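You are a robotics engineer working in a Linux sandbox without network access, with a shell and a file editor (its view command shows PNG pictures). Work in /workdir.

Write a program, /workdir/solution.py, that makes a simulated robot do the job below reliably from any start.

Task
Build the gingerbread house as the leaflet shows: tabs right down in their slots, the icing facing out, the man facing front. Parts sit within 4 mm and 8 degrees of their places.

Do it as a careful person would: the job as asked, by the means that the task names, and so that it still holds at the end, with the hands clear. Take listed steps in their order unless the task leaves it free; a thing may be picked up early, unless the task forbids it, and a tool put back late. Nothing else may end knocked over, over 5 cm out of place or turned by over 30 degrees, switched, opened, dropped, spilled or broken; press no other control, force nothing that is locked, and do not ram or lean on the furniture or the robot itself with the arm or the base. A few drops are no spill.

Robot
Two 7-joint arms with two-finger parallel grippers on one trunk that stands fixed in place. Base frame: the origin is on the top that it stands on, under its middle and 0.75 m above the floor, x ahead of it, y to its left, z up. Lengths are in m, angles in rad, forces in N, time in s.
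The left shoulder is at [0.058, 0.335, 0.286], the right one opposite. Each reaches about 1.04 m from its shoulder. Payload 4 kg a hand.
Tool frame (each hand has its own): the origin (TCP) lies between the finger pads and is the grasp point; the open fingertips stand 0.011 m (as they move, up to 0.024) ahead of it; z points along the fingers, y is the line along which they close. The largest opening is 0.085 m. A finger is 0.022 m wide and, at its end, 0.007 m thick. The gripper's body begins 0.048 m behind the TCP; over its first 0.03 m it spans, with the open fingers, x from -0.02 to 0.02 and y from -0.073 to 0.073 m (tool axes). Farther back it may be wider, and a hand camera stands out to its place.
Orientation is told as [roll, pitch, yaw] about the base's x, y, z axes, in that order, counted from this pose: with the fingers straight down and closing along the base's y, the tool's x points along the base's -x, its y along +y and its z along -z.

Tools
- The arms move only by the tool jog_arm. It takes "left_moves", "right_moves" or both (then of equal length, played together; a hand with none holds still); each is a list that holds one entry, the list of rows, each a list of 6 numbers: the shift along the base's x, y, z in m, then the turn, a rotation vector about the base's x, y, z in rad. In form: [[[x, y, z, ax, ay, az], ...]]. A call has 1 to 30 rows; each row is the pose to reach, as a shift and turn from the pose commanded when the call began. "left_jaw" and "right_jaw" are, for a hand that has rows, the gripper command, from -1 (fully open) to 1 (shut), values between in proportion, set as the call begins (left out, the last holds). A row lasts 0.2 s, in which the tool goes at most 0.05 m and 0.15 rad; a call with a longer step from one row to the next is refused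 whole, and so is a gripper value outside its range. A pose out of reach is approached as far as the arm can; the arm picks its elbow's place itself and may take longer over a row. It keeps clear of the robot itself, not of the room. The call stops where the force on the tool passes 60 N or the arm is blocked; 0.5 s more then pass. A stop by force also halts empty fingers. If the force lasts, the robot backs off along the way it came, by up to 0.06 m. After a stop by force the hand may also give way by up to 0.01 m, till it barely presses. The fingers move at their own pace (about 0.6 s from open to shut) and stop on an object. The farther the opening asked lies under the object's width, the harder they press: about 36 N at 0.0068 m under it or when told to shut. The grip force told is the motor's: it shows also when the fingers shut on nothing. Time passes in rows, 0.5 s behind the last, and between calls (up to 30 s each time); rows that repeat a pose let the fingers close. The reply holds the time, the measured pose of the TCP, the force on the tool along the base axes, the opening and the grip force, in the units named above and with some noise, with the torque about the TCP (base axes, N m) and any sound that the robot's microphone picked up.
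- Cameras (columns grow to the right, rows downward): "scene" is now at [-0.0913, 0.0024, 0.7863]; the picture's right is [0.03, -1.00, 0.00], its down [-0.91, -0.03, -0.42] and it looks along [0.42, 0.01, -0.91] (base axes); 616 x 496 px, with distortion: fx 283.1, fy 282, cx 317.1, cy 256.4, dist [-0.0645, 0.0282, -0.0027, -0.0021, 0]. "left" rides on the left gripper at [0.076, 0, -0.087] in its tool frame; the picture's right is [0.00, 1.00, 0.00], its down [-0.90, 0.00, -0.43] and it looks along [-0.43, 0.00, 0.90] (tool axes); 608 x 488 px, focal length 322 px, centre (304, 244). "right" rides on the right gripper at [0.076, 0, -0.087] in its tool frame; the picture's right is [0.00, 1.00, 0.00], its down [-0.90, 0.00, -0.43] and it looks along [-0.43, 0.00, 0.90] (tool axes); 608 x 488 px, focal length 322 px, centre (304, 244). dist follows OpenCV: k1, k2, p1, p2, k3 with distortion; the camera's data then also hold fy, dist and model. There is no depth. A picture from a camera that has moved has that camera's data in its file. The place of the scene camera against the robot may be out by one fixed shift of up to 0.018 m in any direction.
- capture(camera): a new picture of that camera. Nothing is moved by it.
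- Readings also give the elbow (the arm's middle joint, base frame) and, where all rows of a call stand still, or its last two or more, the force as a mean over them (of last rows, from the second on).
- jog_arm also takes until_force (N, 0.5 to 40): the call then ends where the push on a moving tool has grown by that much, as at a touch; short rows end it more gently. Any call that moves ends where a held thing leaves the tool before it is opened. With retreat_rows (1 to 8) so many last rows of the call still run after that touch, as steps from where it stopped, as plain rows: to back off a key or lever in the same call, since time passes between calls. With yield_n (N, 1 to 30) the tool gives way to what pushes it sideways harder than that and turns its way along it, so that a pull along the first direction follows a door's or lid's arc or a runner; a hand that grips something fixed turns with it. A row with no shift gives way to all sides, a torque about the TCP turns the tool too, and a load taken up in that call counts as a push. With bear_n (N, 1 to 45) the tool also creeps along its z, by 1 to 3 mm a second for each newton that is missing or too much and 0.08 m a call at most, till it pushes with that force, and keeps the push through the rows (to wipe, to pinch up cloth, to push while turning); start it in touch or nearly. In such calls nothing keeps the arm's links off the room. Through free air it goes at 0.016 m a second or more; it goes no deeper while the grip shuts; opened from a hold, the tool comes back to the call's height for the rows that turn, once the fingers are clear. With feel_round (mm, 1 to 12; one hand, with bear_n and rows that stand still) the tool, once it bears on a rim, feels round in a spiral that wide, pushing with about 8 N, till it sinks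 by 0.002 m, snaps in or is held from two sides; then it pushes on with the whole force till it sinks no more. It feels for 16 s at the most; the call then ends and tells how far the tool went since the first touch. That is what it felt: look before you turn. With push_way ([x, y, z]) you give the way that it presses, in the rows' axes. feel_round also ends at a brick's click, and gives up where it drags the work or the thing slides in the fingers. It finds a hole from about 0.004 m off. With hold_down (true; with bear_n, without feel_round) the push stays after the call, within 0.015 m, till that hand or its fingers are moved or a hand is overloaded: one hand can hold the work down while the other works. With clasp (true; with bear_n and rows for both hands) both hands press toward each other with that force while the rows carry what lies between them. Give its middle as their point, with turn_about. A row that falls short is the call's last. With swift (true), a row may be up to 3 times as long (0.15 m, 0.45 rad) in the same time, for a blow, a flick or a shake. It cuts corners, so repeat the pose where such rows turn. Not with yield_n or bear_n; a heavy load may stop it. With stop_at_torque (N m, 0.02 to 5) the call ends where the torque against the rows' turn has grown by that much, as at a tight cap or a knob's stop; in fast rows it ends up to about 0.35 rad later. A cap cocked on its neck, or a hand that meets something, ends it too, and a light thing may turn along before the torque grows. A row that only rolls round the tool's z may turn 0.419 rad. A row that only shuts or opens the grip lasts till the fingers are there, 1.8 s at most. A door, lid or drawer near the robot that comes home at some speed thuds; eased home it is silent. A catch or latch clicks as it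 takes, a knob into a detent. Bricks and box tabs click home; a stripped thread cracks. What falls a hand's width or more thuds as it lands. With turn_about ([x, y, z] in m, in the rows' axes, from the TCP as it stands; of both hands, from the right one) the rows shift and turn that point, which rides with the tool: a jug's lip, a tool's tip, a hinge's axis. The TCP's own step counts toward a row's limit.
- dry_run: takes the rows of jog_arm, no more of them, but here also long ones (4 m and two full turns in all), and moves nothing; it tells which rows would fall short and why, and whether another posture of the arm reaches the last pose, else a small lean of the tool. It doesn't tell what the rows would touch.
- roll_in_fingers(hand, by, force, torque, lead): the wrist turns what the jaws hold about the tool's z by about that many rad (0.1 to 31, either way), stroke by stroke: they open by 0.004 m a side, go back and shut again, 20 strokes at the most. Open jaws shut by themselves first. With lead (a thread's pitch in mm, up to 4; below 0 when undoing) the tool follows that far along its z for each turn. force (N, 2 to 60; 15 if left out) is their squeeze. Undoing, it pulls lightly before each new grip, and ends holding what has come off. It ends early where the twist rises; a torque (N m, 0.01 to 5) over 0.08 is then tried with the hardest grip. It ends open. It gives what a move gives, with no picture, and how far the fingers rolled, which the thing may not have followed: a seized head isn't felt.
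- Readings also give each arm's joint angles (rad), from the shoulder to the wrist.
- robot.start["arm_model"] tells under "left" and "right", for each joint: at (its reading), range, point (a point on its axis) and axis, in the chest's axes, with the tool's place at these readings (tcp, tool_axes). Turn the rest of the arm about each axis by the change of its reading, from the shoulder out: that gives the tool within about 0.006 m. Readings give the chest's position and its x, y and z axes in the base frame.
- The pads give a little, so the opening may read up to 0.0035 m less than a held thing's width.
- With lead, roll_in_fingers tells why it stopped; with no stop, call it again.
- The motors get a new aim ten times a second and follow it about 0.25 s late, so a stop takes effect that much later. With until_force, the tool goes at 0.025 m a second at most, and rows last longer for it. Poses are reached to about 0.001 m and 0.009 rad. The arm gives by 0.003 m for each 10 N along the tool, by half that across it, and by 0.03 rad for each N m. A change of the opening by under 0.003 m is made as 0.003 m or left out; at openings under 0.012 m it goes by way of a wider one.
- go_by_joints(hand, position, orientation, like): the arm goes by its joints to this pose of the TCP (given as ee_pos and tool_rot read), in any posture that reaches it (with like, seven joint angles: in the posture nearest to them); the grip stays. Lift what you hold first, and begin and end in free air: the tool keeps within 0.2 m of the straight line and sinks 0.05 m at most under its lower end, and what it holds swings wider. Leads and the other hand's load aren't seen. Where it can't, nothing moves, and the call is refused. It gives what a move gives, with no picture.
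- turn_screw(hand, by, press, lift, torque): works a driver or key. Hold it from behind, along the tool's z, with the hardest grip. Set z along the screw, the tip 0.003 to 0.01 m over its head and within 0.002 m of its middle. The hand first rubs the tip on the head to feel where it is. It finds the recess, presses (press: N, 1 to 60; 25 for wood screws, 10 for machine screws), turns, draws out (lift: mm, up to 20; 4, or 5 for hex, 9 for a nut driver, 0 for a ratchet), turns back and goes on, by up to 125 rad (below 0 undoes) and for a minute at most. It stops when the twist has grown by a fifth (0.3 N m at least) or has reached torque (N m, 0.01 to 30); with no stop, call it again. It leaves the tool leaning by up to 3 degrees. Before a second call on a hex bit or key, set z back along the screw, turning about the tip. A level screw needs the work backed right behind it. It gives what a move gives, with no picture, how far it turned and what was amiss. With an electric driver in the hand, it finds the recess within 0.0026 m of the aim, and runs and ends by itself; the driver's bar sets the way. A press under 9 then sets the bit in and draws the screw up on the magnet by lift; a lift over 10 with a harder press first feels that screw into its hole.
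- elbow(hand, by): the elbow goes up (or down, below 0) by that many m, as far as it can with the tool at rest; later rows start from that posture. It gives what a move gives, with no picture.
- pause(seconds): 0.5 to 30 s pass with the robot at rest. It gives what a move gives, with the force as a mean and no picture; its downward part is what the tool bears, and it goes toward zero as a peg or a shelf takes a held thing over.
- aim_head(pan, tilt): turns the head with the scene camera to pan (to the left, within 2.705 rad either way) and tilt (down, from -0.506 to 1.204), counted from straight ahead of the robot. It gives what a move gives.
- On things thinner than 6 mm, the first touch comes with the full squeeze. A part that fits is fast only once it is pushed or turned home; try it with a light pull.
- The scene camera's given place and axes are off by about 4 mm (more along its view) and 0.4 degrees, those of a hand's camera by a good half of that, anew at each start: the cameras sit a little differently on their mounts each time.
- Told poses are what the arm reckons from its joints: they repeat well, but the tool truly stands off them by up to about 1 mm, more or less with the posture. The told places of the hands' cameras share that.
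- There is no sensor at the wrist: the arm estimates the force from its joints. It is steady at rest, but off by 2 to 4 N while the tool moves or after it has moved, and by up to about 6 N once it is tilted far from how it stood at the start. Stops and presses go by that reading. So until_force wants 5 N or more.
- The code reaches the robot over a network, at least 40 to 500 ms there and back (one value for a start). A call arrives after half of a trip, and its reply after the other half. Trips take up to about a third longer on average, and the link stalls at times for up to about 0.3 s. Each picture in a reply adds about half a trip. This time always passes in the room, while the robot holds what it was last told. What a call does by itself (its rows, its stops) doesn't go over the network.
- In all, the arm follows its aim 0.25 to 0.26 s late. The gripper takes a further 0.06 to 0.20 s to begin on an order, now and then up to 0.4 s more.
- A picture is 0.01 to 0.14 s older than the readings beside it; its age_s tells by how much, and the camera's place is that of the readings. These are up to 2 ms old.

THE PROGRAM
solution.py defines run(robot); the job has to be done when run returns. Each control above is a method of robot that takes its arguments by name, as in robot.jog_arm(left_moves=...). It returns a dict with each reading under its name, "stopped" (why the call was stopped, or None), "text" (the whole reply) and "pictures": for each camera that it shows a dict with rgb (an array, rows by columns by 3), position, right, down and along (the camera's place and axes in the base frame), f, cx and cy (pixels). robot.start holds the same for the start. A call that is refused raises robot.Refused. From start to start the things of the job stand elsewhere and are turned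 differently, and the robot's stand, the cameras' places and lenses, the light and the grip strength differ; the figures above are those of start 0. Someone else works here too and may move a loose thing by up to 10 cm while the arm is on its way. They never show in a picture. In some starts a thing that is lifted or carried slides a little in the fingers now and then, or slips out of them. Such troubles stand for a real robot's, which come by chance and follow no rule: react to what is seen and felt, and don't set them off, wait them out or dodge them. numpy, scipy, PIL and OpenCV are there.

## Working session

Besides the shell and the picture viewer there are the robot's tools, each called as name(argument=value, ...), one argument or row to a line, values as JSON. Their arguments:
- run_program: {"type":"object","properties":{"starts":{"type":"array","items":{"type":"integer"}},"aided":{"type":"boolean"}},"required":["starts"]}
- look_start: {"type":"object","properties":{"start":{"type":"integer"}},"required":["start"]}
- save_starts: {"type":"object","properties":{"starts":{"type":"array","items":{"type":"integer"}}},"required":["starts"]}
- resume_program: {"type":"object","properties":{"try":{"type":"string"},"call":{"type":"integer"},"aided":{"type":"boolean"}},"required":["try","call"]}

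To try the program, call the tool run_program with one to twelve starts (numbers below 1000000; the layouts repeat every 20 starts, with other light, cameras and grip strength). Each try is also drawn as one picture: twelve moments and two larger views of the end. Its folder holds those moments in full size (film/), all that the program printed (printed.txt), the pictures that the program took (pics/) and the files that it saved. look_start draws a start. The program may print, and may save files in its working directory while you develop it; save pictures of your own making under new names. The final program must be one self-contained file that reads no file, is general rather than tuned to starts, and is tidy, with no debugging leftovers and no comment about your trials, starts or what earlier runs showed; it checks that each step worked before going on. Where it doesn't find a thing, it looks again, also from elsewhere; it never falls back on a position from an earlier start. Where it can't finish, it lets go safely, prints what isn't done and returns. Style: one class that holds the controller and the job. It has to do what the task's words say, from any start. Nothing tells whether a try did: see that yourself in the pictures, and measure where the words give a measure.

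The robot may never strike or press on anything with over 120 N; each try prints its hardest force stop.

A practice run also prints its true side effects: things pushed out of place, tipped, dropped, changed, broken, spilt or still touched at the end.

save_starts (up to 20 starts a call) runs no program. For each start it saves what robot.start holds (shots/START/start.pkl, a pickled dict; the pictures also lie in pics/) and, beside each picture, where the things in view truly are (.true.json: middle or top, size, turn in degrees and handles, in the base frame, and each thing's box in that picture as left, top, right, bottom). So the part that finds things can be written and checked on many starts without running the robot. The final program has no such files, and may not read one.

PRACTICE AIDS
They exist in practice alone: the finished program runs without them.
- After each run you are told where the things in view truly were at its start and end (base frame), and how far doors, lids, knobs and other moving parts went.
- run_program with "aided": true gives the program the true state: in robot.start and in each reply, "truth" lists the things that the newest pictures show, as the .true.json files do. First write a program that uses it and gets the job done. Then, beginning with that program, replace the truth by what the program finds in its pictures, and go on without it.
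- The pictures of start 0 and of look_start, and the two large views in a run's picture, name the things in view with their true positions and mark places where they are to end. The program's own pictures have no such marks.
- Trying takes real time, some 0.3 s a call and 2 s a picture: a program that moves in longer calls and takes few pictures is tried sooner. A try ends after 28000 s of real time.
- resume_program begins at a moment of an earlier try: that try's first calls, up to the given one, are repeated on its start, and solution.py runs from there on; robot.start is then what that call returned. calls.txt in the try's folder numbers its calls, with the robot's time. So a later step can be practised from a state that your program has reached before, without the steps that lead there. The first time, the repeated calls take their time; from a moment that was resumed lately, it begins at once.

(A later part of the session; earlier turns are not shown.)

```bash
cd /workdir && sed -n 1,420p src/b_job.py
```

```text
# ---------------------------------------------------------------- the arms

HANDS = ("left", "right")
OTHER = {"left": "right", "right": "left"}
SHOULDERS = {"left": np.array([0.058, 0.335, 0.286]), "right": np.array([0.058, -0.335, 0.286])}
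WRIST = np.array([0, 0, -0.31])
PINCH = pose((0, 0, 0.0175))


def posture(hand, tool):
    """A tool pose as its lean from straight down, its heading, its wrist's twist and its reach."""
    axis = np.cross(-Z, tool[:3, 2])
    lean = unit(axis) * np.arctan2(np.linalg.norm(axis), -tool[2, 2])
    ahead = -(pose(turn=-lean) @ tool)[:3, 0]
    arm = apply(tool, WRIST) - SHOULDERS[hand]
    bearing = np.arctan2(arm[1], arm[0])
    twist = (np.arctan2(ahead[1], ahead[0]) - bearing) % (2 * np.pi) - np.pi
    return Record(lean=lean, heading=bearing + twist + np.pi, twist=twist, reach=np.linalg.norm(arm))


def strain(hand, tool):
    """How awkward a tool pose is for the arm: under 1 it is easy, over 10 it is out of reach."""
    arm = posture(hand, tool)
    return (100 * max(arm.reach - 0.69, 0) + 1000 * max(arm.reach - 0.72, 0.29 - arm.reach, 0)
            + 0.1 * abs(arm.twist) + 20 * max(abs(arm.twist) - 2.6, 0))


def crowding(gap):
    return 0.15 * max(12 - gap / MM, 0) + 2 * max(3 - gap / MM, 0)


def route(hand, *stops, pace=0.045):
    """One tool pose a row through the stops, turning the way that keeps the wrist in its range."""
    rows = []
    for start, end in zip(stops, stops[1:]):
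        a, b = posture(hand, start), posture(hand, end)
        angle = np.linalg.norm(b.lean - a.lean + (b.heading - a.heading) * Z)
        count = int(max(np.linalg.norm(end[:3, 3] - start[:3, 3]) / pace, angle / 0.125)) + 1
        for k in np.arange(1, count + 1) / count:
            rows.append(pose(start[:3, 3] * (1 - k) + end[:3, 3] * k, a.lean * (1 - k) + b.lean * k)
                        @ pose(turn=(a.heading * (1 - k) + b.heading * k) * Z) @ DOWN)
    return rows


def raised(frame, height):
    return pose(height * Z) @ frame


def drawn_back(tool, length):
    return tool @ pose(-length * Z)


def aimed(eye, target, roll=0):
    """The tool pose whose camera stands at the eye and looks at the target, fingers uppermost."""
    along = unit(target - eye)
    down = unit(Z - along * along[2])
    camera = pose(eye)
    camera[:3, :3] = np.array([np.cross(down, along), down, along]).T
    return camera @ turned(Z, roll) @ inverse(MOUNT)


# ---------------------------------------------------------------- the leaflet
# The site's frame starts at the middle of the ground's top: x to the right, y to the back, z up.

TAB = 9.0
BOARD = -12.4 * MM
LEAFLET = pose((0, 0.165, BOARD)) @ turned(X, -35)
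LYING = turned(X, -90)


def place(x, y, z=-TAB, yaw=0):
    return pose(np.array([x, y, z]) * MM) @ turned(Z, yaw)


def roof_place(side):
    return place(side * 61.7, 22, 54.7 - TAB, side * 90) @ turned(X, -40) @ pose(-3.5 * MM * Y)


STEPS = [
    ("window gable", place(0, 72, yaw=180)), ("door gable", place(0, -28)),
    ("wall", place(-51, 22, yaw=-90)), ("wall", place(51, 22, yaw=90)),
    ("roof", roof_place(1)), ("roof", roof_place(-1)),
    ("candy stick", place(0, 22, 115 - TAB, 90)),
    ("lollipop", place(103, 30, -10)), ("lollipop", place(-103, 30, -10)),
    ("man", place(-36, -78)), ("fir", place(-92, -68)), ("fir", place(92, -68)),
]


def hold(x, z, width, across=0, under=0.92, firm=3.0):
    """Where the pads pinch a part, its width there, how far under it they close, a firm squeeze."""
    return Record(frame=place(x, 0, z, across), width=width * MM, under=under * MM, firm=firm,
                  edgewise=across != 0)


def edge_hold(x, z, width, across, shared=True):
    """A hold on a lying part's edges; a shared one leaves room for the other hand's usual hold."""
    return Record(frame=place(x, 0, z) @ turned(Y, across), width=width * MM, under=1.2 * MM,
                  firm=2.5, shared=shared)


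HOLDS = {
    "door gable": hold(0, 103, 8), "window gable": hold(0, 103, 8), "wall": hold(0, 51, 8),
    "roof": hold(8, 65, 7, firm=3.5), "fir": hold(0, 61, 8, firm=2.5),
    "man": hold(0, 41, 43.2, across=90, firm=2), "lollipop": hold(0, 65, 10, firm=2),
    "candy stick": hold(0, 10, 16, under=2.3),
}
IN_ITS_HOLE = hold(0, 65, 10, under=0.8, firm=1)
GABLE_EDGES = [edge_hold(0, -2.5, 59.2, 90), edge_hold(0, 125.5, 26, 90, shared=False)]
EDGE_HOLDS = {
    "door gable": GABLE_EDGES, "window gable": GABLE_EDGES,
    "wall": [edge_hold(x, 35.4, 51.6, 0) for x in (-41, 41)]
    + [edge_hold(x, 30.6, 61.2, 0, shared=False) for x in (-15, 0, 15)],
    "roof": [edge_hold(x, 37.3, 74.2, 0, shared=abs(x) > 40) for x in (-60, -50, -25, 0, 25, 50, 60)],
    "fir": [edge_hold(0, 5, 22.6, 90), edge_hold(0, 19, 50.6, 90), edge_hold(0, 41, 39, 90, shared=False)],
    "man": [edge_hold(0, 12, 34, 90), edge_hold(0, 44.5, 43, 90, shared=False),
            edge_hold(0, 63.5, 22.6, 90, shared=False)],
    "lollipop": [edge_hold(0, z, 4.6, 90) for z in (8, 18, 28)],
    "candy stick": [],
}
HOLDERS = {"door gable": (84, 10), "window gable": (84, 10), "roof": (174, 10), "wall": (74, 10),
           "fir": (42, 10), "man": (42, 10), "lollipop": (26, 16)}
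TWO_FACED = ("fir", "lollipop", "candy stick")
DISC, RIM = 59.8 * MM * Z, 4.5 * MM * Z

# How far a fit may move a part: three shifts, then three turns.
STANDING = np.array([4 * MM, 4 * MM, 0.2 * MM, 1 * DEG, 1 * DEG, 3 * DEG])
SLIDING = np.array([3 * MM, 0.4 * MM, 3 * MM, 0.4 * DEG, 3 * DEG, 0.4 * DEG])
GLIDING = np.array([3 * MM, 0.1 * MM, 3 * MM, 1e-4, 2 * DEG, 1e-4])
LEANING = np.array([0.3 * MM, 0.3 * MM, 1 * MM, 3 * DEG, 3 * DEG, 4 * DEG])
FREE = np.repeat((3 * MM, 3 * DEG), 3)
STEADY = (1e-5, 1e-5)


class HouseBuilder:
    """Drives the two arms and works through the leaflet."""

    def __init__(self, robot):
        self.robot, self.kit = robot, kit()
        self.tool, self.opening, self.squeeze = {}, {}, {}
        self.mounts = {hand: np.eye(4) for hand in HANDS}
        self.held = dict.fromkeys(HANDS)
        self.ground, self.site = None, None
        self.parts, self.holders = [], []
        self.read(robot.start)
        self.aim = dict(self.tool)

    # ------------------------------------------------------------ moving

    def read(self, reply):
        for hand, part in self.held.items():
            turn = Rotation.from_euler("xyz", reply[hand + "_tool_rot"]).as_rotvec()
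            self.tool[hand] = pose(reply[hand + "_ee_pos"], turn) @ DOWN
            self.opening[hand] = reply[hand + "_gripper_width"]
            self.squeeze[hand] = reply[hand + "_grasp_force"]
            if part:
                part.pose = self.tool[hand] @ part.seat
        return reply

    def move(self, paths, opening=None, **terms):
        """Plays each hand's tool poses, one a row; the opening is the first hand's. Returns whether they arrived."""
        count = max(map(len, paths.values()))
        for first in range(0, count, 30):
            order, ends = dict(terms), {}
            for hand, path in paths.items():
                some = (path + [path[-1]] * count)[first:min(first + 30, count)]
                order[hand + "_moves"], ends[hand] = [self.rows(hand, some)], some[-1]
            if opening is not None:
                order[next(iter(paths)) + "_jaw"] = float(max(1 - 2 * opening / FULL_OPENING, -1))
            reply = self.read(self.robot.jog_arm(**order))
            arrived = not reply["stopped"] and "out of reach" not in reply["text"]
            for hand, end in ends.items():
                miss = inverse(end) @ self.tool[hand]
                share = 0.3 if arrived else 1
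                self.aim[hand] = end @ pose(share * miss[:3, 3], share * rotvec(miss))
            if not arrived:
                return False
        return True

    def rows(self, hand, path):
        rows, last = [], np.zeros(3)
        for target in path:
            turn = rotvec(target @ inverse(self.aim[hand]))
            other_way = turn - unit(turn) * 2 * np.pi
            last = min(turn, other_way, key=lambda t: np.linalg.norm(t - last))
            rows.append(np.r_[target[:3, 3] - self.aim[hand][:3, 3], last].tolist())
        return rows

    def way(self, hand, *stops, pace=0.045):
        return route(hand, self.aim[hand], *stops, pace=pace)

    def travel(self, paths, opening=None):
        """A move through free air, which has to arrive."""
        if self.move(paths, opening):
            return
        for hand, part in self.held.items():
            if part and self.squeeze[hand] < 0.3:
                self.held[hand], part.pose = None, None
                raise RuntimeError("it has slipped out of the fingers")
        raise RuntimeError("a move through free air did not arrive")

    def go(self, hand, *stops, pace=0.045, opening=None):
        self.travel({hand: self.way(hand, *stops, pace=pace)}, opening)

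    def set_fingers(self, hand, opening, rows=1):
        self.move({hand: [self.aim[hand]] * rows}, opening)

    def feel_down(self, hand, target):
        """Moves the fingers on to a pose till they touch something. Returns how far short they stopped."""
        near = drawn_back(target, 0.028)
        self.move({hand: self.way(hand, near, pace=0.02) + route(hand, near, target, pace=0.005)}, until_force=6)
        return (inverse(self.tool[hand]) @ target)[2, 3]

    def swing(self, hand, target, like):
        angles = Rotation.from_matrix((target @ DOWN)[:3, :3]).as_euler("xyz")
        self.read(self.robot.go_by_joints(hand=hand, position=target[:3, 3].tolist(),
                                          orientation=angles.tolist(), like=like))
        self.aim[hand] = self.tool[hand]

    def at(self, x, y, z):
        return apply(self.site, (x, y, z))

    def upright(self, x, y, z, heading, lean=0):
        """The tool over a point of the site, its camera looking along a heading, leaning to the right."""
        return self.site @ pose((x, y, z), lean * DEG * Y) @ turned(Z, heading) @ DOWN

    def watcher_to(self, part, target):
        """The right hand's way to where its camera watches a part at a pose from the front."""
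        x, y, z = apply(inverse(self.site) @ target, part.shape.middle)
        close = part.name == "lollipop"
        for limit in np.arange(0.1 if close else 0.02, -0.07, -0.02):
            back, height = (y - 0.23, 0.17) if close else (min(y - 0.28, -0.22), 0.22)
            eye = self.at(np.clip(x, -0.1, limit), back, height)
            tool = aimed(eye, self.at(x, y, z * 0.6 + (0 if close else 0.04)), roll=8)
            if posture("right", tool).reach < 0.715:
                break
        return self.way("right", tool)

    def parking(self, hand):
        return self.upright(0.38, 0.12, 0.3, 90) if hand == "left" else self.upright(-0.26, -0.5, 0.25, 80)

    def over(self, start, end, but):
        """The height of the tallest thing, but one, near the straight way between two points."""
        line = np.linspace(start[:2], end[:2], 30)
        top = self.site[2, 3]
        for thing in self.things(but):
            points = apply(thing.pose, skeleton(thing.shape))
            if np.linalg.norm(points[:, None, :2] - line, axis=-1).min() < 0.1:
                top = max(top, points[:, 2].max())
        return top

    def across(self, hand, target):
        """A hand's way up, over whatever stands between, and down to a pose."""
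        tool, part = self.aim[hand], self.held[hand]
        load = apply(part.seat, skeleton(part.shape)) if part else [fingertip(0) * Z]
        hanging = max(end[2, 3] - apply(end, load)[:, 2].min() for end in (tool, target))
        height = self.over(tool[:3, 3], target[:3, 3], part) + hanging + 0.02
        up, down = (raised(end, max(height - end[2, 3], 0)) for end in (tool, target))
        return self.way(hand, up, down, target)

    def park(self, hand):
        if not self.held[hand] and not np.allclose(self.aim[hand], self.parking(hand), atol=0.03):
            self.travel({hand: self.across(hand, self.parking(hand))}, FULL_OPENING)

    def set_out(self, hand, target, opening=None):
        """Sends a hand to a pose, once the other one, if it is empty, is out of its way."""
        self.park(OTHER[hand])
        self.travel({hand: self.across(hand, target)}, opening)

    # ------------------------------------------------------------ seeing

    def things(self, but=None):
        known = [self.ground] + self.holders + self.parts
        return [thing for thing in known if thing and thing.pose is not None and thing is not but]

    def look(self, camera):
        picture = self.robot.capture(camera=camera)["pictures"][camera]
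        hand = camera if camera in HANDS else None
        return make_view(picture, hand, self.tool, self.opening, self.mounts.get(hand))

    def find_ground(self):
        """Finds the ground with the head's camera, then closely with the left hand's."""
        shape = self.kit["ground"]
        self.travel({hand: self.way(hand, raised(tool, max(0.3 - tool[2, 3], 0))) for hand, tool in self.tool.items()})
        anywhere = lattice(grid(np.arange(0.1, 0.9, 0.012), span(0.6, 0.012), (0.018,)),
                           [turned(Z, yaw) @ LYING for yaw in range(0, 180, 9)])
        for pan, tilt in ((0, 1.1), (0.5, 1.0), (-0.5, 1.0), (0, 0.9)):
            self.read(self.robot.aim_head(pan=pan, tilt=tilt))
            views = [self.look("scene")]
            poses = promising(views, shape, anywhere, 0.7)
            if len(poses) == 0:
                continue
            guess = poses[likeness(views, shape, poses).argmax()]
            x, y, _ = guess[:3, 3] - SHOULDERS["left"]
            bearing = float(np.arctan2(y, x))
            self.swing("left", pose(guess[:3, 3] + 0.24 * Z, (bearing + np.pi) * Z) @ DOWN,
                       [-bearing, 0.3, 0, 1.5, 0, 1.3, 0])
            views = [self.look("left")]
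            for reach, yaws in ((0.06, np.ravel(span(9, 4.5) + [[0], [90]])), (0.015, span(5, 1))):
                poses = lattice(guess[:3, 3] + grid(span(reach, reach / 10), span(reach, reach / 10), (0,)),
                                [turned(Z, yaw) @ pose(turn=rotvec(guess)) for yaw in yaws])
                guess = poses[likeness(views, shape, poses).argmax()]
            found = []
            for flip in (0, 180):
                ground = Record(name="ground", shape=shape, pose=guess @ turned(Y, flip))
                fit(views, [ground], [(ground, ground.pose, np.array([5, 2, 5, 5, 30, 5]) * 1e-3)], reach=8)
                found.append(ground)
            self.ground = max(found, key=lambda ground: ground.match)
            if self.ground.match > 0.5:
                self.site = self.ground.pose @ inverse(LYING) @ pose(6 * MM * Z)
                return views
        raise RuntimeError("the ground was not found")

    def follow_ground(self, views):
        """The ground lies loose: keeps track of it and of the places and parts on it."""
        before = self.ground.pose
        fit([Record(**vars(view)) for view in views], self.things(), [(self.ground, before, GLIDING)])
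        change = self.ground.pose @ inverse(before)
        self.site = change @ self.site
        for part in self.parts:
            if part.end is not None:
                part.end = change @ part.end
            if part.done:
                part.pose = change @ part.pose

    def tour(self):
        """Views of the board from all sides, by both hands."""
        views = []
        for left in ((-0.07, 0.05, 0.2, 90, -25), (0.11, 0.04, 0.2, 90, 30), (0.27, -0.06, 0.17, 70, -15)):
            self.set_out("left", self.upright(*left), FULL_OPENING)
            views.append(self.look("left"))
        for left, eye, target in (((0.10, -0.01, 0.2, 10), (-0.04, -0.34, 0.25), (0.18, -0.02, 0.06)),
                                  ((0.0, 0.04, 0.24, 90), (0.0, -0.3, 0.22), (0.0, 0.0, 0.05)),
                                  ((-0.10, 0.02, 0.22, 170), (-0.14, -0.36, 0.27), (-0.17, -0.04, 0.05))):
            self.travel({"left": self.across("left", self.upright(*left)),
                         "right": self.way("right", aimed(self.at(*eye), self.at(*target), roll=8))})
            views += [self.look(hand) for hand in HANDS]
        return views

    def survey(self):
        """Finds the ground, sets both hand cameras right on it, and finds the parts."""
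        views = self.find_ground()
        self.swing("right", self.parking("right"), [0.3, 0.5, 0, 1.2, 0, 1.4, -0.7])
        views += self.tour()
        spread = np.array([3 * MM, 2 * MM, 3 * MM, 1e-3, 0.02, 1e-3])
        for reach in (12, 9, 6, 4):
            for view in views:
                view.camera = view.tool @ self.mounts[view.hand] @ MOUNT
            fit(views, [self.ground], [(self.ground, self.ground.pose, spread)], mounts=self.mounts, reach=reach)
        self.site = self.ground.pose @ inverse(LYING) @ pose(6 * MM * Z)
        for name in HOLDS:
            for _ in range([step for step, _ in STEPS].count(name)):
                part = Record(name=name, shape=self.kit[name], hold=HOLDS[name], pose=None, goal=None,
                              end=None, grip=None, tried=[], done=False)
                self.parts.append(part)
                if self.search(views, part) and name in HOLDERS:
                    width, height = HOLDERS[name]
                    block = plate(oblong(0, height / 2, width, height), thickness=24)
                    self.holders.append(Record(name="holder", shape=block, pose=part.pose))
                part.origin = part.pose

    def search(self, views, part):
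        """Looks in the views for a part that stands on the board (the stick lies)."""
        shape, lying = part.shape, part.name == "candy stick"
        part.pose = None
        spots = grid(span(0.5, 0.004), np.arange(-0.26, 0.15, 0.004), (BOARD + 0.4 * MM,))
        if lying:
            spots = promising(views, Record(ink=RED, probes=shape.probes[20:50], middle=shape.middle),
                              self.site @ lattice(spots, [np.eye(4)]), 0.15)
            spots = apply(inverse(self.site), spots[:, :3, 3])
        poses = self.site @ lattice(spots, [turned(Z, yaw) for yaw in (range(0, 180, 6) if lying else (0, 90))])
        for other in self.things():
            if other.name != "holder":
                middles = apply(inverse(other.pose), poses[:, :3] @ np.r_[shape.middle, 1])
                poses = poses[distance_to(other.shape, middles) > 0.007]
        poses = promising(views, shape, poses, 0.5 if lying else 0.6)
        if part.name not in TWO_FACED:
            poses = np.concatenate([poses, poses @ turned(Z, 180)])
        scores = likeness(views, shape, poses, slant=0 if lying else 0.3)
        if len(poses) == 0 or scores.max() < (0.095 if lying else 0.13):
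            return False
        part.pose = poses[scores.argmax()]
        fit(views, self.things(), [(part, part.pose, STANDING)], wobble=STEADY, reach=4)
        return True

    def hunt(self, views, part):
        """Looks for a part that may lie, lean or stand anywhere on the board, short of the leaflet."""
        shape, part.pose = part.shape, None
        views = [short_of(view, *apply(self.site @ LEAFLET, (-X, X))) for view in views]
        fresh = [unexplained(view, self.things(), shape.ink) for view in views]
        speck = Record(ink=shape.ink, middle=0 * Z, probes=table(grid(*[span(0.006, 0.012)] * 3), 0 * Z, 0 * Z, shape.ink))
        spots = grid(span(0.5, 0.007), np.arange(-0.26, 0.15, 0.007), (BOARD,))
        spots[(np.abs(spots[:, :2]) < self.ground.shape.high[::2]).all(1), 2] = 0
        seeds = [place @ turned(Z, yaw) for place in (part.origin, part.end) if place is not None
                 for yaw in (0, 45, 90, 135)]
        for tilt, spin in [(-90, 0), (90, 0), *product(span(66, 22), (0, 90, 180, 270))]:
            stance = turned(X, tilt) @ turned(Y, spin) @ pose(-shape.middle)
            lift = 4 * MM - apply(stance, np.insert(shape.outline, 1, 0, axis=1))[:, 2].min()
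            places = promising(views, speck, self.site @ lattice(spots + lift * Z, [np.eye(4)]), 0.4)
            poses = (places[:, None] @ [turned(Z, yaw) @ stance for yaw in range(0, 360, 12)]).reshape(-1, 4, 4)
            for count, keep in ((12, 3000), (150, 8 if abs(tilt) == 90 else 1)):
                poses = poses[np.argsort(-likeness(fresh, sketch(shape, count), poses, slant=0))[:keep]]
            seeds += list(poses)
        self.pin_down(views, part, seeds, 10 * MM)

    def pin_down(self, views, part, seeds, size):
        """Measures a part that is roughly in one of some poses. Its pose is None if it does not show there."""
        shape = part.shape
        fresh = [unexplained(view, self.things(part), shape.ink) for view in views]
        for count in (100, 250, 250):
            guesses = [seeds[0], *climb(fresh, sketch(shape, count), np.array(seeds), size)]
            self.best_fit(views, part, guesses, None, FREE, (5,), wobble=STEADY)
            seeds = [part.pose @ about(shape.middle, turned(axis, angle))
                     for axis, angle in [(X, 0), (X, 180), (Z, 180), *product([Y], range(20, 360, 20))]]
            size /= 2
        if not self.shows(part):
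            part.pose = None
        elif part.name == "candy stick":
            _, y, z = part.pose[2, :3]
```

```bash
cd /workdir && sed -n 420,700p src/b_job.py
```

```text
            _, y, z = part.pose[2, :3]
            part.pose = part.pose @ about(shape.middle, turned(X, -np.arctan2(y, z) / DEG))

    # ------------------------------------------------------------ planning a grip

    def clearance(self, tool, opening, but, beside=None):
        """The least gap between a hand and the board, the leaflet, any thing but one, or a hand beside it."""
        points = apply(tool, np.vstack(hand_boxes(opening)))
        gap = min(points[:, 2].min() - self.site[2, 3] - BOARD + 4 * MM,
                  -apply(inverse(self.site @ LEAFLET), points)[:, 1].max())
        for thing in self.things(but):
            if np.linalg.norm(thing.pose[:3, 3] - tool[:3, 3]) < 0.35:
                gap = min(gap, distance_to(thing.shape, apply(inverse(thing.pose), points)).min())
        if beside:
            other = cKDTree(apply(self.tool[beside], np.vstack(hand_boxes(self.opening[beside]))))
            gap = min(gap, other.query(points, distance_upper_bound=0.03)[0].min() - 3 * MM)
        return gap

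    def plan(self, part):
        """A grip (the left tool in the part's frame) that is clear and easy at both ends of the way, if any."""
        stick, width = part.name == "candy stick", part.hold.width
        leans = (0,) if stick or part.name == "roof" else span(36, 12)
        options = []
        for side, lean, shift, roll, flip in product(
                (0, 180), leans, *((span(0.036, 0.012), span(30, 15), (0, 180)) if stick else [(0,)] * 3)):
            grip = (pose(shift * X) @ part.hold.frame @ turned(Y, lean) @ turned(Z, side)
                    @ DOWN @ inverse(PINCH))
            start = part.pose @ about(part.shape.middle, turned(X, roll))
            end = self.site @ part.goal @ turned(Z, flip)
            cost = abs(lean) / 30 + abs(roll) / 20 + abs(shift) / 0.02
            cost += sum(strain("left", tool) for tool in (start @ grip, raised(start @ grip, 0.06), end @ grip))
            options.append(Record(cost=cost, grip=grip, start=start, end=end))
        best = None
        for option in sorted(options, key=lambda option: option.cost):
            if best and option.cost > best.cost:
                break
            option.gaps = (self.clearance(option.start @ option.grip, width + 0.014, part, self.held["right"] and "right"),
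                           self.clearance(option.end @ option.grip, width + 0.006, part))
            option.cost += sum(map(crowding, option.gaps))
            if best is None or option.cost < best.cost:
                best = option
        return best if best.gaps[0] > -4 * MM and best.cost < 60 else None

    def plan_by_edges(self, part):
        """The hand and grip to lift a lying part, if any; best is one by which the right hand can offer it."""
        x, y, _ = part.pose[2, :3]
        roll = np.arctan2(x, -y) / DEG if part.name == "lollipop" else 180 * (y > 0)
        options = []
        for hand, hold, side in product(HANDS, EDGE_HOLDS[part.name], (0, 180)):
            grip = drawn_back(turned(Z, roll) @ hold.frame @ turned(X, -90) @ turned(Z, side),
                              fingertip(hold.width) - part.shape.high[1])
            tool, offers = part.pose @ grip, hand == "right" and hold.shared
            gap = self.clearance(drawn_back(tool, 2 * MM), min(hold.width + 0.008, FULL_OPENING), part)
            cost = strain(hand, tool) + strain(hand, raised(tool, 0.07)) + crowding(gap + 3 * MM)
            cost += np.linalg.norm(hold.frame[:3, 3] - part.shape.middle) / 0.05
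            cost += 3 * sum(hold is tried for tried in part.tried)
            cost += strain(hand, self.offering(inverse(grip))) * 3 if offers else 6
            if gap > -2 * MM and cost < 40:
                options.append(Record(cost=cost, hand=hand, hold=hold, grip=grip, offers=offers, gap=gap))
        return min(options, key=lambda option: option.cost, default=None)

    def room(self, part, poses):
        """For each of some poses, how freely the part would lie there."""
        points = np.array([apply(place, skeleton(part.shape)) for place in poses])
        return sum(np.minimum(distance_to(thing.shape, apply(inverse(thing.pose), points)).min(1), 0.025)
                   * (1 if thing.name in ("ground", "holder") else 5) for thing in self.things(part))

    # ------------------------------------------------------------ a part that has fallen

    def offering(self, seat):
        """The right tool's pose in which a part so seated stands upright in front of the house."""
        tool = self.site @ turned(Z, 55 - np.arctan2(seat[2, 1], seat[2, 0]) / DEG) @ inverse(seat)
        tool[:3, 3] = self.at(-0.03, -0.14, 0.19)
        return tool

    def look_closely(self, hand, part, grip):
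        """Brings a hand over a lying part, and measures it again on the way down."""
        self.set_out(hand, drawn_back(part.pose @ grip, 0.08), FULL_OPENING)
        views = [self.look(hand)]
        self.go(hand, drawn_back(part.pose @ grip, 0.04))
        views.append(self.look(hand))
        spread = FREE * (0.5, 0.15, 0.5, 0.2, 1, 0.2)
        self.best_fit(views, part, [part.pose], None, spread, (6, 12), wobble=STEADY)
        if not self.shows(part):
            part.pose = None
            raise RuntimeError("it does not lie where it was seen")

    def drag(self, part):
        """Draws a part some way into the open, with the fingertips on its top."""
        moved = [pose((x, y, 0)) @ part.pose for x, y in arc(0, 0, 0.035)]
        shift = moved[self.room(part, moved).argmax()][:3, 3] - part.pose[:3, 3]
        corners = apply(part.pose, np.insert(part.shape.outline, 1, 0, axis=1))
        top = corners[corners[:, 2] > corners[:, 2].max() - 0.01].mean(0)
        top[2] += part.shape.high[1] * abs(part.pose[2, 1]) + fingertip(0)
        tools = [pose(top, heading * DEG * Z) @ DOWN for heading in range(0, 360, 30)]
        costs = {(hand, k): strain(hand, tool) + crowding(self.clearance(tool, 0, part))
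                 for hand, (k, tool) in product(HANDS, enumerate(tools))}
        hand, k = min(costs, key=costs.get)
        if costs[hand, k] > 15:
            raise RuntimeError("no hand can get at it where it lies")
        self.set_out(hand, raised(tools[k], 0.04), 0.004)
        self.feel_down(hand, raised(tools[k], -0.01))
        self.move({hand: self.way(hand, pose(shift) @ self.aim[hand], pace=0.004)}, bear_n=5)
        self.aim[hand], part.pose = self.tool[hand], None
        self.go(hand, raised(self.aim[hand], 0.04), pace=0.01)

    def lift_by_edges(self, part, plan):
        """Lifts a lying part, and offers it to the left hand or else lays it down in a better spot."""
        hand, opening = plan.hand, min(plan.hold.width + 0.01, FULL_OPENING)
        self.look_closely(hand, part, plan.grip)
        part.tried.append(plan.hold)
        target, advance = part.pose @ plan.grip, fingertip(plan.hold.width) - fingertip(opening)
        self.go(hand, drawn_back(target, 0.03), opening=opening)
        reached = self.feel_down(hand, drawn_back(target, -advance - 0.005)) < 0.009
        self.go(hand, drawn_back(self.aim[hand], advance + 0.001))
        if not (reached and self.pinch(hand, plan.hold)):
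            self.go(hand, drawn_back(target, 0.06), pace=0.01, opening=opening)
            part.pose = None
            raise RuntimeError("the fingers found no hold on its edges")
        part.seat = self.between_pads(inverse(self.tool[hand]) @ part.pose, inverse(plan.grip))
        part.edges, self.held[hand] = plan.hold, part
        self.go(hand, drawn_back(target, 0.02), pace=0.005)
        if plan.offers:
            self.offer(part)
        else:
            self.lay_down(hand)

    def offer(self, part):
        """Holds the part upright in the right hand, and measures it there."""
        for _ in range(3):
            self.set_out("right", self.offering(part.seat))
            middle = apply(part.pose, part.shape.middle)
            self.set_out("left", aimed(middle + self.site[:3, :3] @ (0.12, 0.17, 0.13), middle), FULL_OPENING)
            self.pin_down([self.look(hand) for hand in HANDS], part, [part.pose], 4 * MM)
            if part.pose is None:
                break
            part.seat = inverse(self.tool["right"]) @ part.pose
            if part.pose[2, 2] > np.cos(6 * DEG):
                return
        self.lay_down("right")

    def lay_down(self, hand):
        """Lays the part that a hand holds by its edges in the freest spot that the right hand reaches."""
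        part = self.held[hand]
        flat = [turned(Z, heading) @ DOWN @ part.seat for heading in range(0, 360, 30)]
        spots = grid(np.arange(-0.2, 0.15, 0.02), np.arange(-0.16, 0.1, 0.02), (BOARD + part.shape.high[1],))
        poses = self.site @ lattice(spots, [pose(-apply(turn, part.shape.middle)) @ turn for turn in flat])
        tools = poses[np.argsort(-self.room(part, poses))[:60]] @ inverse(part.seat)
        target = min(tools, key=lambda tool: strain(hand, tool)
                     + crowding(self.clearance(raised(tool, 0.015), FULL_OPENING, part)))
        self.set_out(hand, raised(target, 0.04))
        self.feel_down(hand, raised(target, -0.005))
        self.release(hand, part.edges.width + 0.01, 0.07)
        part.pose = None

    # ------------------------------------------------------------ taking a part

    def retrieve(self, part):
        """Does the next thing that brings a fallen part nearer to being taken the usual way."""
        if self.held["right"]:
            self.lay_down("right")
        elif plan := self.plan_by_edges(part):
            self.lift_by_edges(part, plan)
        else:
            self.drag(part)

    def approach(self, part):
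        """Brings the left hand over the part and measures where it is now. Returns the plan to take it."""
        stick = part.name == "candy stick"
        for _ in range(6):
            if part.pose is None:
                if self.held["right"]:
                    self.lay_down("right")
                self.hunt(self.tour(), part)
            if part.pose is None:
                raise RuntimeError("it is nowhere to be seen")
            if self.in_its_hole(part):
                raise RuntimeError("it already stands in its hole")
            plan = self.plan(part) if stick or part.pose[2, 2] > 0.5 else None
            if plan is None:
                self.retrieve(part)
                continue
            self.set_out("left", drawn_back(plan.start @ plan.grip, 0.055), part.hold.width + 0.01)
            views, expected = [self.look("left")], apply(part.pose, part.shape.middle)
            if stick and part.pose[2, 3] < self.site[2, 3] + BOARD * 0.7:
                self.search(views, part)
            else:
                spread = STANDING * (0.5, 1, 1, 0.5, 0.5, 0.7)
                self.best_fit(views, part, [part.pose], part.pose, spread, (6, 14), wobble=STEADY)
                if not self.shows(part):
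                    part.pose = None
            if part.pose is not None and np.linalg.norm(apply(part.pose, part.shape.middle) - expected) < 0.012:
                if self.held["right"]:
                    part.seat = inverse(self.tool["right"]) @ part.pose
                again = self.plan(part)
                if again is None:
                    continue
                if np.linalg.norm(rotvec(inverse(self.aim["left"]) @ again.start @ again.grip)) > 0.15:
                    self.set_out("left", drawn_back(again.start @ again.grip, 0.055))
                return again
        raise RuntimeError("it does not stay where it was seen")

    def pinch(self, hand, hold):
        """Closes the fingers on a part. Returns whether they hold it.

        More than a millimetre under its width they would dent it. So slight a pinch turns out
        now firm and now feeble, and a feeble one is made again.
        """
        width = hold.width
        for enough in hold.firm * np.geomspace(1, 0.35, 14):
            self.set_fingers(hand, width - hold.under, rows=2)
            if self.squeeze[hand] > enough:
                return True
            width = min(width, self.opening[hand] + (0.25 + 0.1 * self.squeeze[hand]) * MM)
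            if width < 0.7 * hold.width or width < hold.width - 5 * MM:
                break
            self.set_fingers(hand, hold.width + 0.004)
        return False

    def take(self, part):
        plan = self.approach(part)
        for shift in (0, 0.02, -0.02, 0.04) if part.name == "candy stick" else (0, 0):
            grip = pose(shift * X) @ plan.grip
            if self.feel_down("left", plan.start @ grip) < 2 * MM:
                break
            self.go("left", drawn_back(plan.start @ grip, 0.028))
        else:
            raise RuntimeError("the fingers met something on the way down")
        if not self.pinch("left", part.hold):
            self.release("left", part.hold.width + 0.01, 0.06)
            raise RuntimeError("the fingers found no hold on it")
        if self.held["right"]:
            self.release("right", part.edges.width + 0.012, 0.06)
        part.seat = self.between_pads(inverse(self.tool["left"]) @ plan.start, inverse(grip))
        part.end, part.done, self.held["left"] = plan.end, False, part
        self.go("left", raised(self.aim["left"], 0.02), pace=0.008)
        self.park("right")

    @staticmethod
    def between_pads(seat, meant):
        """A part's pose in the hand, laid flat between the pads as the grip meant it to lie."""
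        slide = PINCH[:3, 3]
        change = seat @ inverse(meant)
        shift = (apply(change, slide) - slide) * (1, 0, 1)
        return pose(slide + shift, rotvec(change) * Y) @ pose(-slide) @ meant

    def release(self, hand, opening, retreat):
        """Opens the fingers and draws them back, slowly at first."""
        self.held[hand] = None
        self.set_fingers(hand, opening)
        clear, away = (drawn_back(self.aim[hand], length) for length in (retreat - 0.035, retreat))
        self.travel({hand: self.way(hand, clear, pace=0.008) + route(hand, clear, away)})

    def let_go(self, part):
        """Lets go of a part in its place; a lollipop first comes to rest between the loosened fingers."""
        if part.name == "lollipop":
            self.set_fingers("left", part.hold.width + 0.0028, rows=6)
        widths = part.hold.width + np.array([0.014, 0.009, 0.005])
        roomy = [width for width in widths if self.clearance(self.aim["left"], width, part) > 3 * MM]
        self.release("left", max(roomy, default=widths[-1]), 0.06 + 0.02 * part.hold.edgewise)

    # ------------------------------------------------------------ measuring a part

    def best_fit(self, views, part, guesses, frame, spread, reaches, **terms):
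        """Fits the part from each guess and keeps the result that finds the most edges."""
        best = None
        for guess, reach in product(guesses, reaches):
            part.pose = guess
            loose = (part, guess @ pose(part.shape.middle) if frame is None else frame, spread)
            fit([Record(**vars(view)) for view in views], self.things(), [loose], reach=reach, **terms)
            if best is None or part.hits * part.match > 1.2 * best[0] * best[1]:
                best = part.hits, part.match, part.pose
        part.hits, part.match, part.pose = best

    def measure_held(self, face_on):
        """Measures the held part against the ground; returns its pose in the hand's told frame.

        Seen from its edge, a part only tells whether it has slid; then None is returned.
        """
        part, views = self.held["left"], [self.look(hand) for hand in HANDS]
        if face_on:
```

```bash
cd /workdir && sed -n 700,940p src/b_job.py; cat src/z_debug.py; cat dev/hook6.py; cat dev/seg.sh dev/sum.sh
```

```text
        if face_on:
            part.sweets = part.seat, sweet_rows(views[0], part.shape, part.seat)
        elif abs(row_shift(part.sweets[1], sweet_rows(views[0], part.shape, part.sweets[0]))) > 3:
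            return None
        fit(views, self.things(), [], [self.ground])
        tool = views[0].camera @ inverse(self.mounts["left"] @ MOUNT)
        guesses, spread = [tool @ part.seat], SLIDING * (0.25, 1, 0.25, 1, 0.25, 1)
        if face_on:
            slides = lattice(grid(span(0.016, 0.002), (0,), span(0.016, 0.002)),
                             [turned(Y, angle) for angle in span(24, 2)])
            poses = tool @ PINCH @ slides @ inverse(PINCH) @ part.seat
            guesses.append(poses[likeness(views, part.shape, poses).argmax()])
            if part.name == "lollipop":
                guesses.append(guesses[0] @ pose(3.5 * MM * Z))
            spread = SLIDING * (np.array([1, 2, 1, 4, 1, 4]) if part.hold.edgewise else 1)
        self.best_fit(views, part, guesses, tool @ PINCH, spread, (4, 9) if face_on else (4,),
                      anchors=[self.ground], wobble=(0.3 * MM, 0.6e-3))
        if face_on and not self.shows(part) or part.name == "candy stick" and self.squeeze["left"] < 0.5:
            self.held["left"], part.pose = None, None
            raise RuntimeError("it is not in the hand")
        part.seat = inverse(tool) @ part.pose
        return inverse(self.tool["left"]) @ part.pose

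    @staticmethod
    def shows(part):
        return part.hits > 20 and part.match > (0.06 if part.name == "candy stick" else 0.25)

    @staticmethod
    def misfit(part, goal):
        """How far a part's middle is from its place, and by how many degrees it is turned."""
        change = inverse(goal) @ part.pose
        turn = rotvec(change) * ((0, 1, 1) if part.name == "candy stick" else 1)
        middle = part.shape.high * Z / 2
        return np.linalg.norm(apply(change, middle) - middle), np.linalg.norm(turn) / DEG

    def in_its_hole(self, part):
        placed = part.name == "lollipop" and part.grip is not None and part.pose is not None
        return placed and self.misfit(part, part.end)[0] < 6 * MM

    def examine(self, views, part):
        """Measures a part that should sit in its place. Returns its misfit."""
        if part.name == "lollipop":
            leans = [(0, 0)] + arc(0, 0, 5.5 * DEG, pieces=8)[1:]
            guesses = [part.end @ about(RIM, pose(turn=(x, y, 0))) for x, y in leans]
            self.best_fit(views, part, guesses, part.end @ pose(RIM), LEANING, (5,), anchors=[self.ground])
        else:
            slips = (0, -0.008, 0.008) if part.name == "candy stick" else (0,)
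            self.best_fit(views, part, [part.end @ pose(slip * X) for slip in slips],
                          part.end @ pose(part.shape.middle), FREE, (5, 12), anchors=[self.ground])
        return self.misfit(part, part.end)

    # ------------------------------------------------------------ setting a part

    def bring(self, part, target):
        """Carries the part to a pose, where the right hand's camera comes to watch it."""
        left = self.across("left", target @ inverse(part.seat))
        right = self.watcher_to(part, target)
        self.travel({"left": left, "right": [self.aim["right"]] * max(len(left) - len(right) + 2, 0) + right})

    def faces_front(self, goal):
        return abs(goal[:3, 0] @ self.site[:3, 0]) > 0.5

    def line_up(self, part, goal):
        """Measures the held part and brings it to just over its place. Returns its seat in the hand.

        The watcher has to see the part along the line of the fingers, so some are first shown to it.
        """
        if self.faces_front(goal) and not part.hold.edgewise:
            self.bring(part, raised(goal, 0.018))
            return self.measure_held(face_on=True)
        x, y, _ = apply(inverse(self.site), goal[:3, 3])
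        spot, yaws = {"candy stick": ((0, y, 0.14), (0, 180)), "man": ((-0.19, y, 0.045), (-90,))}.get(
            part.name, ((np.sign(x) * 0.16, y, 0.075), (0,)))
        self.bring(part, min((self.site @ pose(spot) @ turned(Z, yaw) for yaw in yaws),
                             key=lambda shown: strain("left", shown @ inverse(part.seat))))
        seat = self.measure_held(face_on=True)
        if part.name == "wall":
            askew = goal @ turned(Z, -22 * np.sign(x))
            stops = [raised(askew, 0.085), raised(askew, 0.022)]
            last = route("left", *(end @ inverse(seat) for end in (stops[-1], raised(goal, 0.018))), pace=0.001)
        else:
            yaw = np.arctan2(*(inverse(self.site) @ goal)[1::-1, 0])
            stops = [self.site @ pose(spot, yaw * Z), raised(goal, 0.045), raised(goal, 0.022)]
            last = []
        self.travel({"left": self.way("left", *(end @ inverse(seat) for end in stops)) + last,
                     "right": self.watcher_to(part, goal)})
        return self.measure_held(face_on=False)

    def set_down(self, part):
        """Puts the held part in its place, and lets go once it is seen to be home."""
        goal = final = part.end
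        press = 0 if part.name in ("candy stick", "roof") else 1 * MM
        if part.name == "roof":
            second = any(other.name == "roof" and other.done for other in self.parts)
            steep = [goal @ pose((0, 3.5 * MM, 7 * MM * np.sin(angle * DEG))) @ turned(X, angle) @ pose(-3.5 * MM * Y)
                     for angle in ((8, 8) if second else (5, 1))]
            goal, final = steep[0] @ pose(2 * MM * Z), steep[1]
        for _ in range(4):
            seat = self.line_up(part, goal)
            if seat is not None:
                stops = (end @ inverse(seat) for end in (raised(goal, 0.012), goal, raised(final, -press)))
                self.move({"left": self.way("left", *stops, pace=0.004)}, until_force=7)
                if self.measure_held(self.faces_front(goal)) is not None:
                    shift, turn = self.misfit(part, final)
                    if shift < 2.5 * MM and turn < 3:
                        return self.let_go(part)
            self.go("left", raised(self.aim["left"], 0.022), pace=0.008)
        raise RuntimeError("it does not go into its place")

    def plant(self, part):
        """Sticks the held lollipop in its hole in stages, since a miss pushes it up between the pads."""
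        self.bring(part, raised(part.end, 0.018))
        for aside in (0, 0, 1.2, -1.2, 2.2, -2.2):
            hole = pose(aside * MM * self.site[:3, 0]) @ part.end
            seat = self.measure_held(face_on=True)
            for heights in ((13,), (12, 6.3), (0,)):
                stops = (raised(hole, height * MM) @ inverse(seat) for height in heights)
                self.move({"left": self.way("left", *stops, pace=0.002)}, until_force=7)
                seat = self.measure_held(face_on=True)
                if (inverse(part.end) @ part.pose)[2, 3] > (heights[-1] + 2) * MM:
                    break
            else:
                grip = inverse(part.end) @ self.aim["left"]
                part.grip = pose((part.hold.frame - grip @ PINCH)[:3, 3] * (1, 0, 1)) @ grip
                return self.let_go(part)
            self.go("left", raised(part.end, 0.016) @ inverse(seat), pace=0.004)
        raise RuntimeError("it does not go into its hole")

    def inspect(self, part):
        """Looks closely whether a part that was let go sits in its place. Returns its misfit."""
        x, y, _ = apply(inverse(self.site), part.end[:3, 3])
        if part.name in ("wall", "roof"):
            self.travel({"left": self.across("left", self.upright(np.sign(x) * 0.1, y, 0.17, 90 + np.sign(x) * 80))})
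        views = [self.look(hand) for hand in HANDS]
        self.follow_ground(views)
        misfit = self.examine(views, part)
        if not self.shows(part):
            part.pose, part.done = None, False
            raise RuntimeError("it is not in its place")
        return misfit

    def stand_up(self, part):
        """A lollipop has play in its hole and topples unless it is let go quite upright; sees to that."""
        past = np.zeros(3)
        for slack in np.arange(1.25, 2.5, 0.1):
            misfit = self.inspect(part)
            fall = (apply(inverse(part.end) @ part.pose, DISC) - DISC) * (1, 1, 0)
            if misfit[1] < 4 and np.linalg.norm(rotvec(inverse(part.end) @ part.pose)[:2]) < slack * DEG:
                return misfit
            self.set_fingers("left", 0.03)
            if self.feel_down("left", part.end @ pose(fall * X) @ part.grip) < 2 * MM:
                part.grip, past = pose(-0.12 * fall * Y) @ part.grip, 0.7 * past - 0.08 * fall * X
                self.pinch("left", IN_ITS_HOLE)
                self.move({"left": self.way("left", part.end @ pose(past) @ part.grip, pace=0.0015)})
            self.let_go(part)
        return self.inspect(part)

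    # ------------------------------------------------------------ the job

    def effort(self, part, goal):
        if part.pose is None:
            return np.inf
        return np.linalg.norm(part.pose[:3, 3] - goal[:3, 3]) + np.linalg.norm(rotvec(inverse(part.pose) @ goal))

    def install(self, part):
        """Takes the part and sets it, again if need be. Returns whether it sits in its place."""
        for attempt in range(9):
            try:
                if not self.held["left"] and self.in_its_hole(part):
                    self.set_out("left", drawn_back(part.end @ part.grip, 0.06), 0.03)
                    self.travel({"right": self.watcher_to(part, part.end)})
                else:
                    if not self.held["left"]:
                        self.take(part)
                    (self.plant if part.name == "lollipop" else self.set_down)(part)
                shift, turn = (self.stand_up if part.name == "lollipop" else self.inspect)(part)
                lenient = attempt > 1 or part.name == "lollipop"
                part.done = (shift < 3.8 * MM and turn < 7.5) if lenient else (shift < 2.5 * MM and turn < 3.5)
                if part.done:
                    return True
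                print(f"{part.name}: {shift / MM:.1f} mm and {turn:.0f} degrees out of place")
            except (RuntimeError, self.robot.Refused) as trouble:
                print(f"{part.name}: {trouble}")
        return False

    def review(self):
        """Looks the house over from all sides, and sets again what has shifted and can be reached."""
        views = self.tour()
        self.follow_ground(views)
        for part in self.parts:
            if part.done:
                shift, turn = self.examine(views, part)
                if self.shows(part):
                    part.done = shift < 3.5 * MM and turn < (3.5 if part.name == "lollipop" else 6.3)
                elif part.name != "wall":
                    part.pose, part.done = None, False
        for part in self.parts:
            if not part.done and part.end is not None and part.name in TWO_FACED + ("man",):
                self.install(part)

    def wind_up(self):
        """Puts down whatever a hand still holds, and takes both hands clear."""
        if self.held["right"]:
            self.lay_down("right")
        part = self.held["left"]
        if part:
            target = part.origin @ inverse(part.seat)
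            self.set_out("left", raised(target, 0.03))
            self.feel_down("left", target)
            self.let_go(part)
        self.set_out("left", self.upright(0.1, 0.05, 0.28, 90))

    def build(self):
        self.survey()
        for name, goal in STEPS:
            spare = [part for part in self.parts if part.name == name and part.goal is None]
            part = min(spare, key=lambda part: self.effort(part, self.site @ goal))
            part.goal = goal
            if not self.install(part):
                return
        self.review()

    def work(self):
        for stage in (self.build, self.wind_up):
            try:
                stage()
            except (RuntimeError, self.robot.Refused) as trouble:
                print(trouble)
            if self.site is None:
                break
        missing = [name for name, _ in STEPS]
        for part in self.parts:
            if part.done:
                missing.remove(part.name)
        print("Not done: " + ", ".join(missing) if missing else "The house is built.")


def run(robot):
    HouseBuilder(robot).work()


# ================= practice only =================
import pickle, time, traceback
np.set_printoptions(precision=2, suppress=True, linewidth=200)
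_fit = fit
_B = None
_out = open('detail.txt', 'w')
_print = print
def note(*a): _print(*a, file=_out); _out.flush()
def print(*a): _print(*a); note('!!!', *a)
def _six(T): return np.r_[T[:3, 3] * 1000, rotvec(T) / DEG]
def _snap(t): return dict(name=t.name, pose=t.pose.copy(), size=np.r_[t.shape.low, t.shape.high])
def fit(views, things, loose, anchors=(), **kw):
    before = [t.pose for t, _, _ in loose]; cams = [v.camera for v in views]; snap0 = [_snap(t) for t in things]
    _fit(views, things, loose, anchors, **kw)
    _B.fits.append(dict(views=[v.index for v in views], cams0=cams, cams=[v.camera for v in views], things0=snap0, things=[_snap(t) for t in things],
        loose=[([i for i, o in enumerate(things) if o is t], f, s) for t, f, s in loose], kw={k: v for k, v in kw.items() if k != 'mounts'}, anchors=len(anchors)))
    for (t, f, s), b in zip(loose, before):
        at = _six(inverse(_B.site) @ t.pose) if _B.site is not None else _six(t.pose)
        off = _six(inverse(t.end) @ t.pose) if getattr(t, 'end', None) is not None else ''
        note('  fit', len(_B.fits) - 1, [v.index for v in views] if len(views) < 4 else len(views), t.name, 'm %.2f/%d' % (t.match, t.hits), 'moved', _six(inverse(b) @ t.pose), *(('off', off) if len(off) and np.abs(off[:3]).max() < 40 else ('at', at)))
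    if not loose: note('  cams', len(_B.fits) - 1, 'g %.2f' % anchors[0].match, *[_six(inverse(v.tool) @ v.camera @ inverse(c) @ v.tool) for v, c in zip(views, cams)])
_row_shift = row_shift
def row_shift(a, b):
    s = _row_shift(a, b); note('  rows', s, round(float(a.sum())), round(float(b.sum()))); return s
class Spy:
    def __init__(s, robot): s.r = robot; s.n = 0; s.start = robot.start; s.Refused = robot.Refused; s.last = dict(robot.start); s.limit = 1000; s.before = None
    def __getattr__(s, name):
        def call(**kw):
            s.n += 1
            if s.n > s.limit: raise KeyboardInterrupt('too many calls')
            if s.before: kw = s.before(name, kw) or kw
            rep = getattr(s.r, name)(**kw); s.rep = rep
            if name not in ('capture', 'dry_run'):
                s.last = rep
                h = 'right' if 'right_moves' in kw and 'left_moves' not in kw else 'left'
                p = np.array(rep[h + '_ee_pos']); p = apply(inverse(_B.site), p) if _B.site is not None else p
                extra = [l[:200] for l in rep['text'].split('\n') if l and not l.startswith(('left_', 'right_', 't:', 'chest', 'head pan', 'left joints', 'right joints'))]
                n = len((kw.get('left_moves') or kw.get('right_moves') or [[]])[0])
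                note(s.n, rep['t'], name[:3], n, h[0] + 'U' * ('until_force' in kw), np.round(p * 1000, 1), 'F', rep[h + '_ft_force'], 'w', rep[h + '_gripper_width'], rep[h + '_grasp_force'], (rep['stopped'] or '')[:90], *[e for e in extra if e[:30] not in (rep['stopped'] or '')],
                      *(('jL', np.round(rep['left_joint angles'], 1), 'jR', np.round(rep['right_joint angles'], 1)) if n > 9 or n == 0 else ()))
            return rep
        return call
class Debug(HouseBuilder):
    def look(self, camera):
        v = super().look(camera); rep = self.robot.rep; v.index = len(self.log)
        pic = dict(rep['pictures'][camera])
        self.log.append(dict(tag=self.tag, cam=camera, pic=pic, state={k: x for k, x in self.robot.last.items() if k not in ('pictures', 'arm_model')}, truth=rep.get('truth'), mount=self.mounts.get(camera), call=self.robot.n))
        self.truth = rep.get('truth') or getattr(self, 'truth', None)
        return v
    def search(self, views, part, *a, **k):
        t = time.time(); p = super().search(views, part, *a, **k); note('search', part.name, p, round(time.time() - t, 2)); return p
    def truths(self, part):
        for t in self.truth or []:
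            if part.name in t['name'] and part.pose is not None:
                d = np.array(t['centre']) - apply(part.pose, (part.shape.low + part.shape.high) / 2)
                if np.linalg.norm(d) < .05: return ('TRUE', d @ self.site[:3, :3] * 1000, t.get('yaw'), t.get('tilt'))
        return ('TRUE?', [(np.round(apply(inverse(self.site), t['centre']) * 1000), t.get('tilt')) for t in self.truth or [] if part.name in t['name']])
    def pin_down(self, views, part, seeds, size):
        t = time.time(); self.hunts.append(dict(views=[v.index for v in views], cams=[v.camera for v in views], things=[_snap(o) for o in self.things(part)], name=part.name, origin=part.origin, end=part.end, site=self.site, seeds=seeds, size=size))
        super().pin_down(views, part, seeds, size)
        note('PIN', len(self.hunts) - 1, part.name, 'm %.2f/%d' % (part.match, part.hits), part.pose is not None and (np.round(apply(inverse(self.site) @ part.pose, part.shape.middle) * 1000), 'up', part.pose[2, :3]), *self.truths(part), round(time.time() - t, 1))
    def plan_by_edges(self, part):
        o = super().plan_by_edges(part); note('NOEDGES') if o is None else note('EDGES', part.name, o.hand, o.hold.frame[:3, 3] * 1000, 'offers', o.offers, 'gap %.1f cost %.1f' % (o.gap * 1000, o.cost)); return o
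    def drag(self, part):
        note('DRAG', part.name); super().drag(part)
    def examine(self, views, part):
        out = super().examine(views, part)
        if len(views) > 2: note('REVIEW', part.name, '%.1f %.1f' % (out[0] * 1000, out[1]), 'm %.2f/%d' % (part.match, part.hits), *self.truths(part))
        return out
    def move(self, paths, opening=None, **terms):
        touch = bool(terms); part = self.held['left']; n = len(paths.get('left', ()))
        if part and n > 7 and not touch and self.drops.get(id(part)) and self.luck.random() < (1 if self.faces_front(part.end) else .6):
            self.drops[id(part)] -= 1; k = int(self.luck.integers(1, n)); note('!!! FORCED DROP', part.name, k, n)
            cut = lambda a, b: {h: (p + [p[-1]] * 99)[a:b] for h, p in paths.items()}
            if super().move(cut(0, k)): super().move(cut(k, k + 3), part.hold.width + .012)
            self.set_fingers('left', part.hold.width + .012, 3); self.set_fingers('left', part.hold.width - part.hold.under)
            return False
        return super().move(paths, opening, **terms)
    def plan(self, part, *a, **k):
        out = super().plan(part, *a, **k); note('NOPLAN', part.name) if out is None else note('plan', part.name, _six(out.grip @ DOWN), 'gaps', np.array(out.gaps) * 1000); return out
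    def install(self, part):
        self.tag = part.name; note('=====', part.name, 'call', self.robot.n)
        if self.luck.random() < self.drop_rate.get(part.name, self.drop_rate.get('*', 0)): self.drops[id(part)] = 1
        return super().install(part)
    def pinch(self, hand, hold):
        self.tries = []; out = super().pinch(hand, hold); note('GRIP', self.tag, hand, ' '.join('%.1f/%.1f' % t for t in self.tries[::2])); self.tries = []; return out
    tries = []
    def set_fingers(self, hand, opening, rows=1):
        super().set_fingers(hand, opening, rows); self.tries = self.tries + [(self.opening[hand] * 1000, self.squeeze[hand])]
    def let_go(self, part):
        note('SEATED', part.name, _six(inverse(part.end) @ part.pose)); super().let_go(part)
    def inspect(self, part):
        out = super().inspect(part); note('INSPECT', part.name, '%.1f %.1f' % (out[0] * 1000, out[1]), 'm %.2f/%d' % (part.match, part.hits))
        for t in self.truth or []:
            mid = apply(part.end, (part.shape.low + part.shape.high) / 2)
            if part.name in t['name'] and np.linalg.norm(np.array(t['centre']) - mid) < 0.04:
                note('  TRUTH', t['name'], (np.array(t['centre']) - mid) @ self.site[:3, :3] * 1000, t.get('yaw'), t.get('tilt'), t.get('foot_top_z'))
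        return out
def run(robot):
    global _B
    _B = Debug(Spy(robot)); _B.log = []; _B.fits = []; _B.tag = ''; _B.hunts = []; _B.drops = {}; _B.drop_rate = {}; _B.luck = np.random.default_rng(int(robot.start['pictures']['scene']['rgb'].sum()))
    #HOOK
    try:
        _B.work()
    except BaseException:
        note(traceback.format_exc()); _print(traceback.format_exc()[-300:])
    _print('calls', _B.robot.n, 't', _B.robot.last['t'], 'site', _B.site is not None and _six(_B.site))
    pickle.dump(_B.log, open('log.pkl', 'wb')); pickle.dump(dict(hunts=_B.hunts, fits=_B.fits, site=_B.site, mounts=_B.mounts), open('fits.pkl', 'wb'))
_B.drop_rate = {'*': .17, 'lollipop': .3}
def inst(part, real=_B.install):
    ok = real(part)
    if not ok and part.name in TWO_FACED + ('man',): _B.wind_up(); return True
    return ok
_B.install = inst
#!/bin/bash
# seg.sh run fromcall tocall [width] [grep -v pattern]
awk -v a=$2 -v b=$3 '/^[0-9]+ /{n=$1} n>=a&&n<=b' runs/$1/detail.txt | grep -v -E "${5:-^  cams|^  rows|^plan}" | sed -E 's/ jL.*//; s/; the commanded.*//; s/  +/ /g; s/\[ /[/g; s/^([0-9]+) [0-9.]+ jog/\1/' | cut -c1-${4:-130}
#!/bin/bash
# sum.sh runglob [pattern]
for r in runs/$1; do echo "## $r"; grep -h -E "${2:-^(PIN|EDGES|GRIP|INSPECT|REVIEW|!!!|=====)}" $r/detail.txt | sed -E "s/array//g; s/  +/ /g; s/\[ /[/g; s/a move through free air did not arrive/STOP/; s/\. /. /g; s/'up', //" | cut -c1-${3:-150}; done
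```

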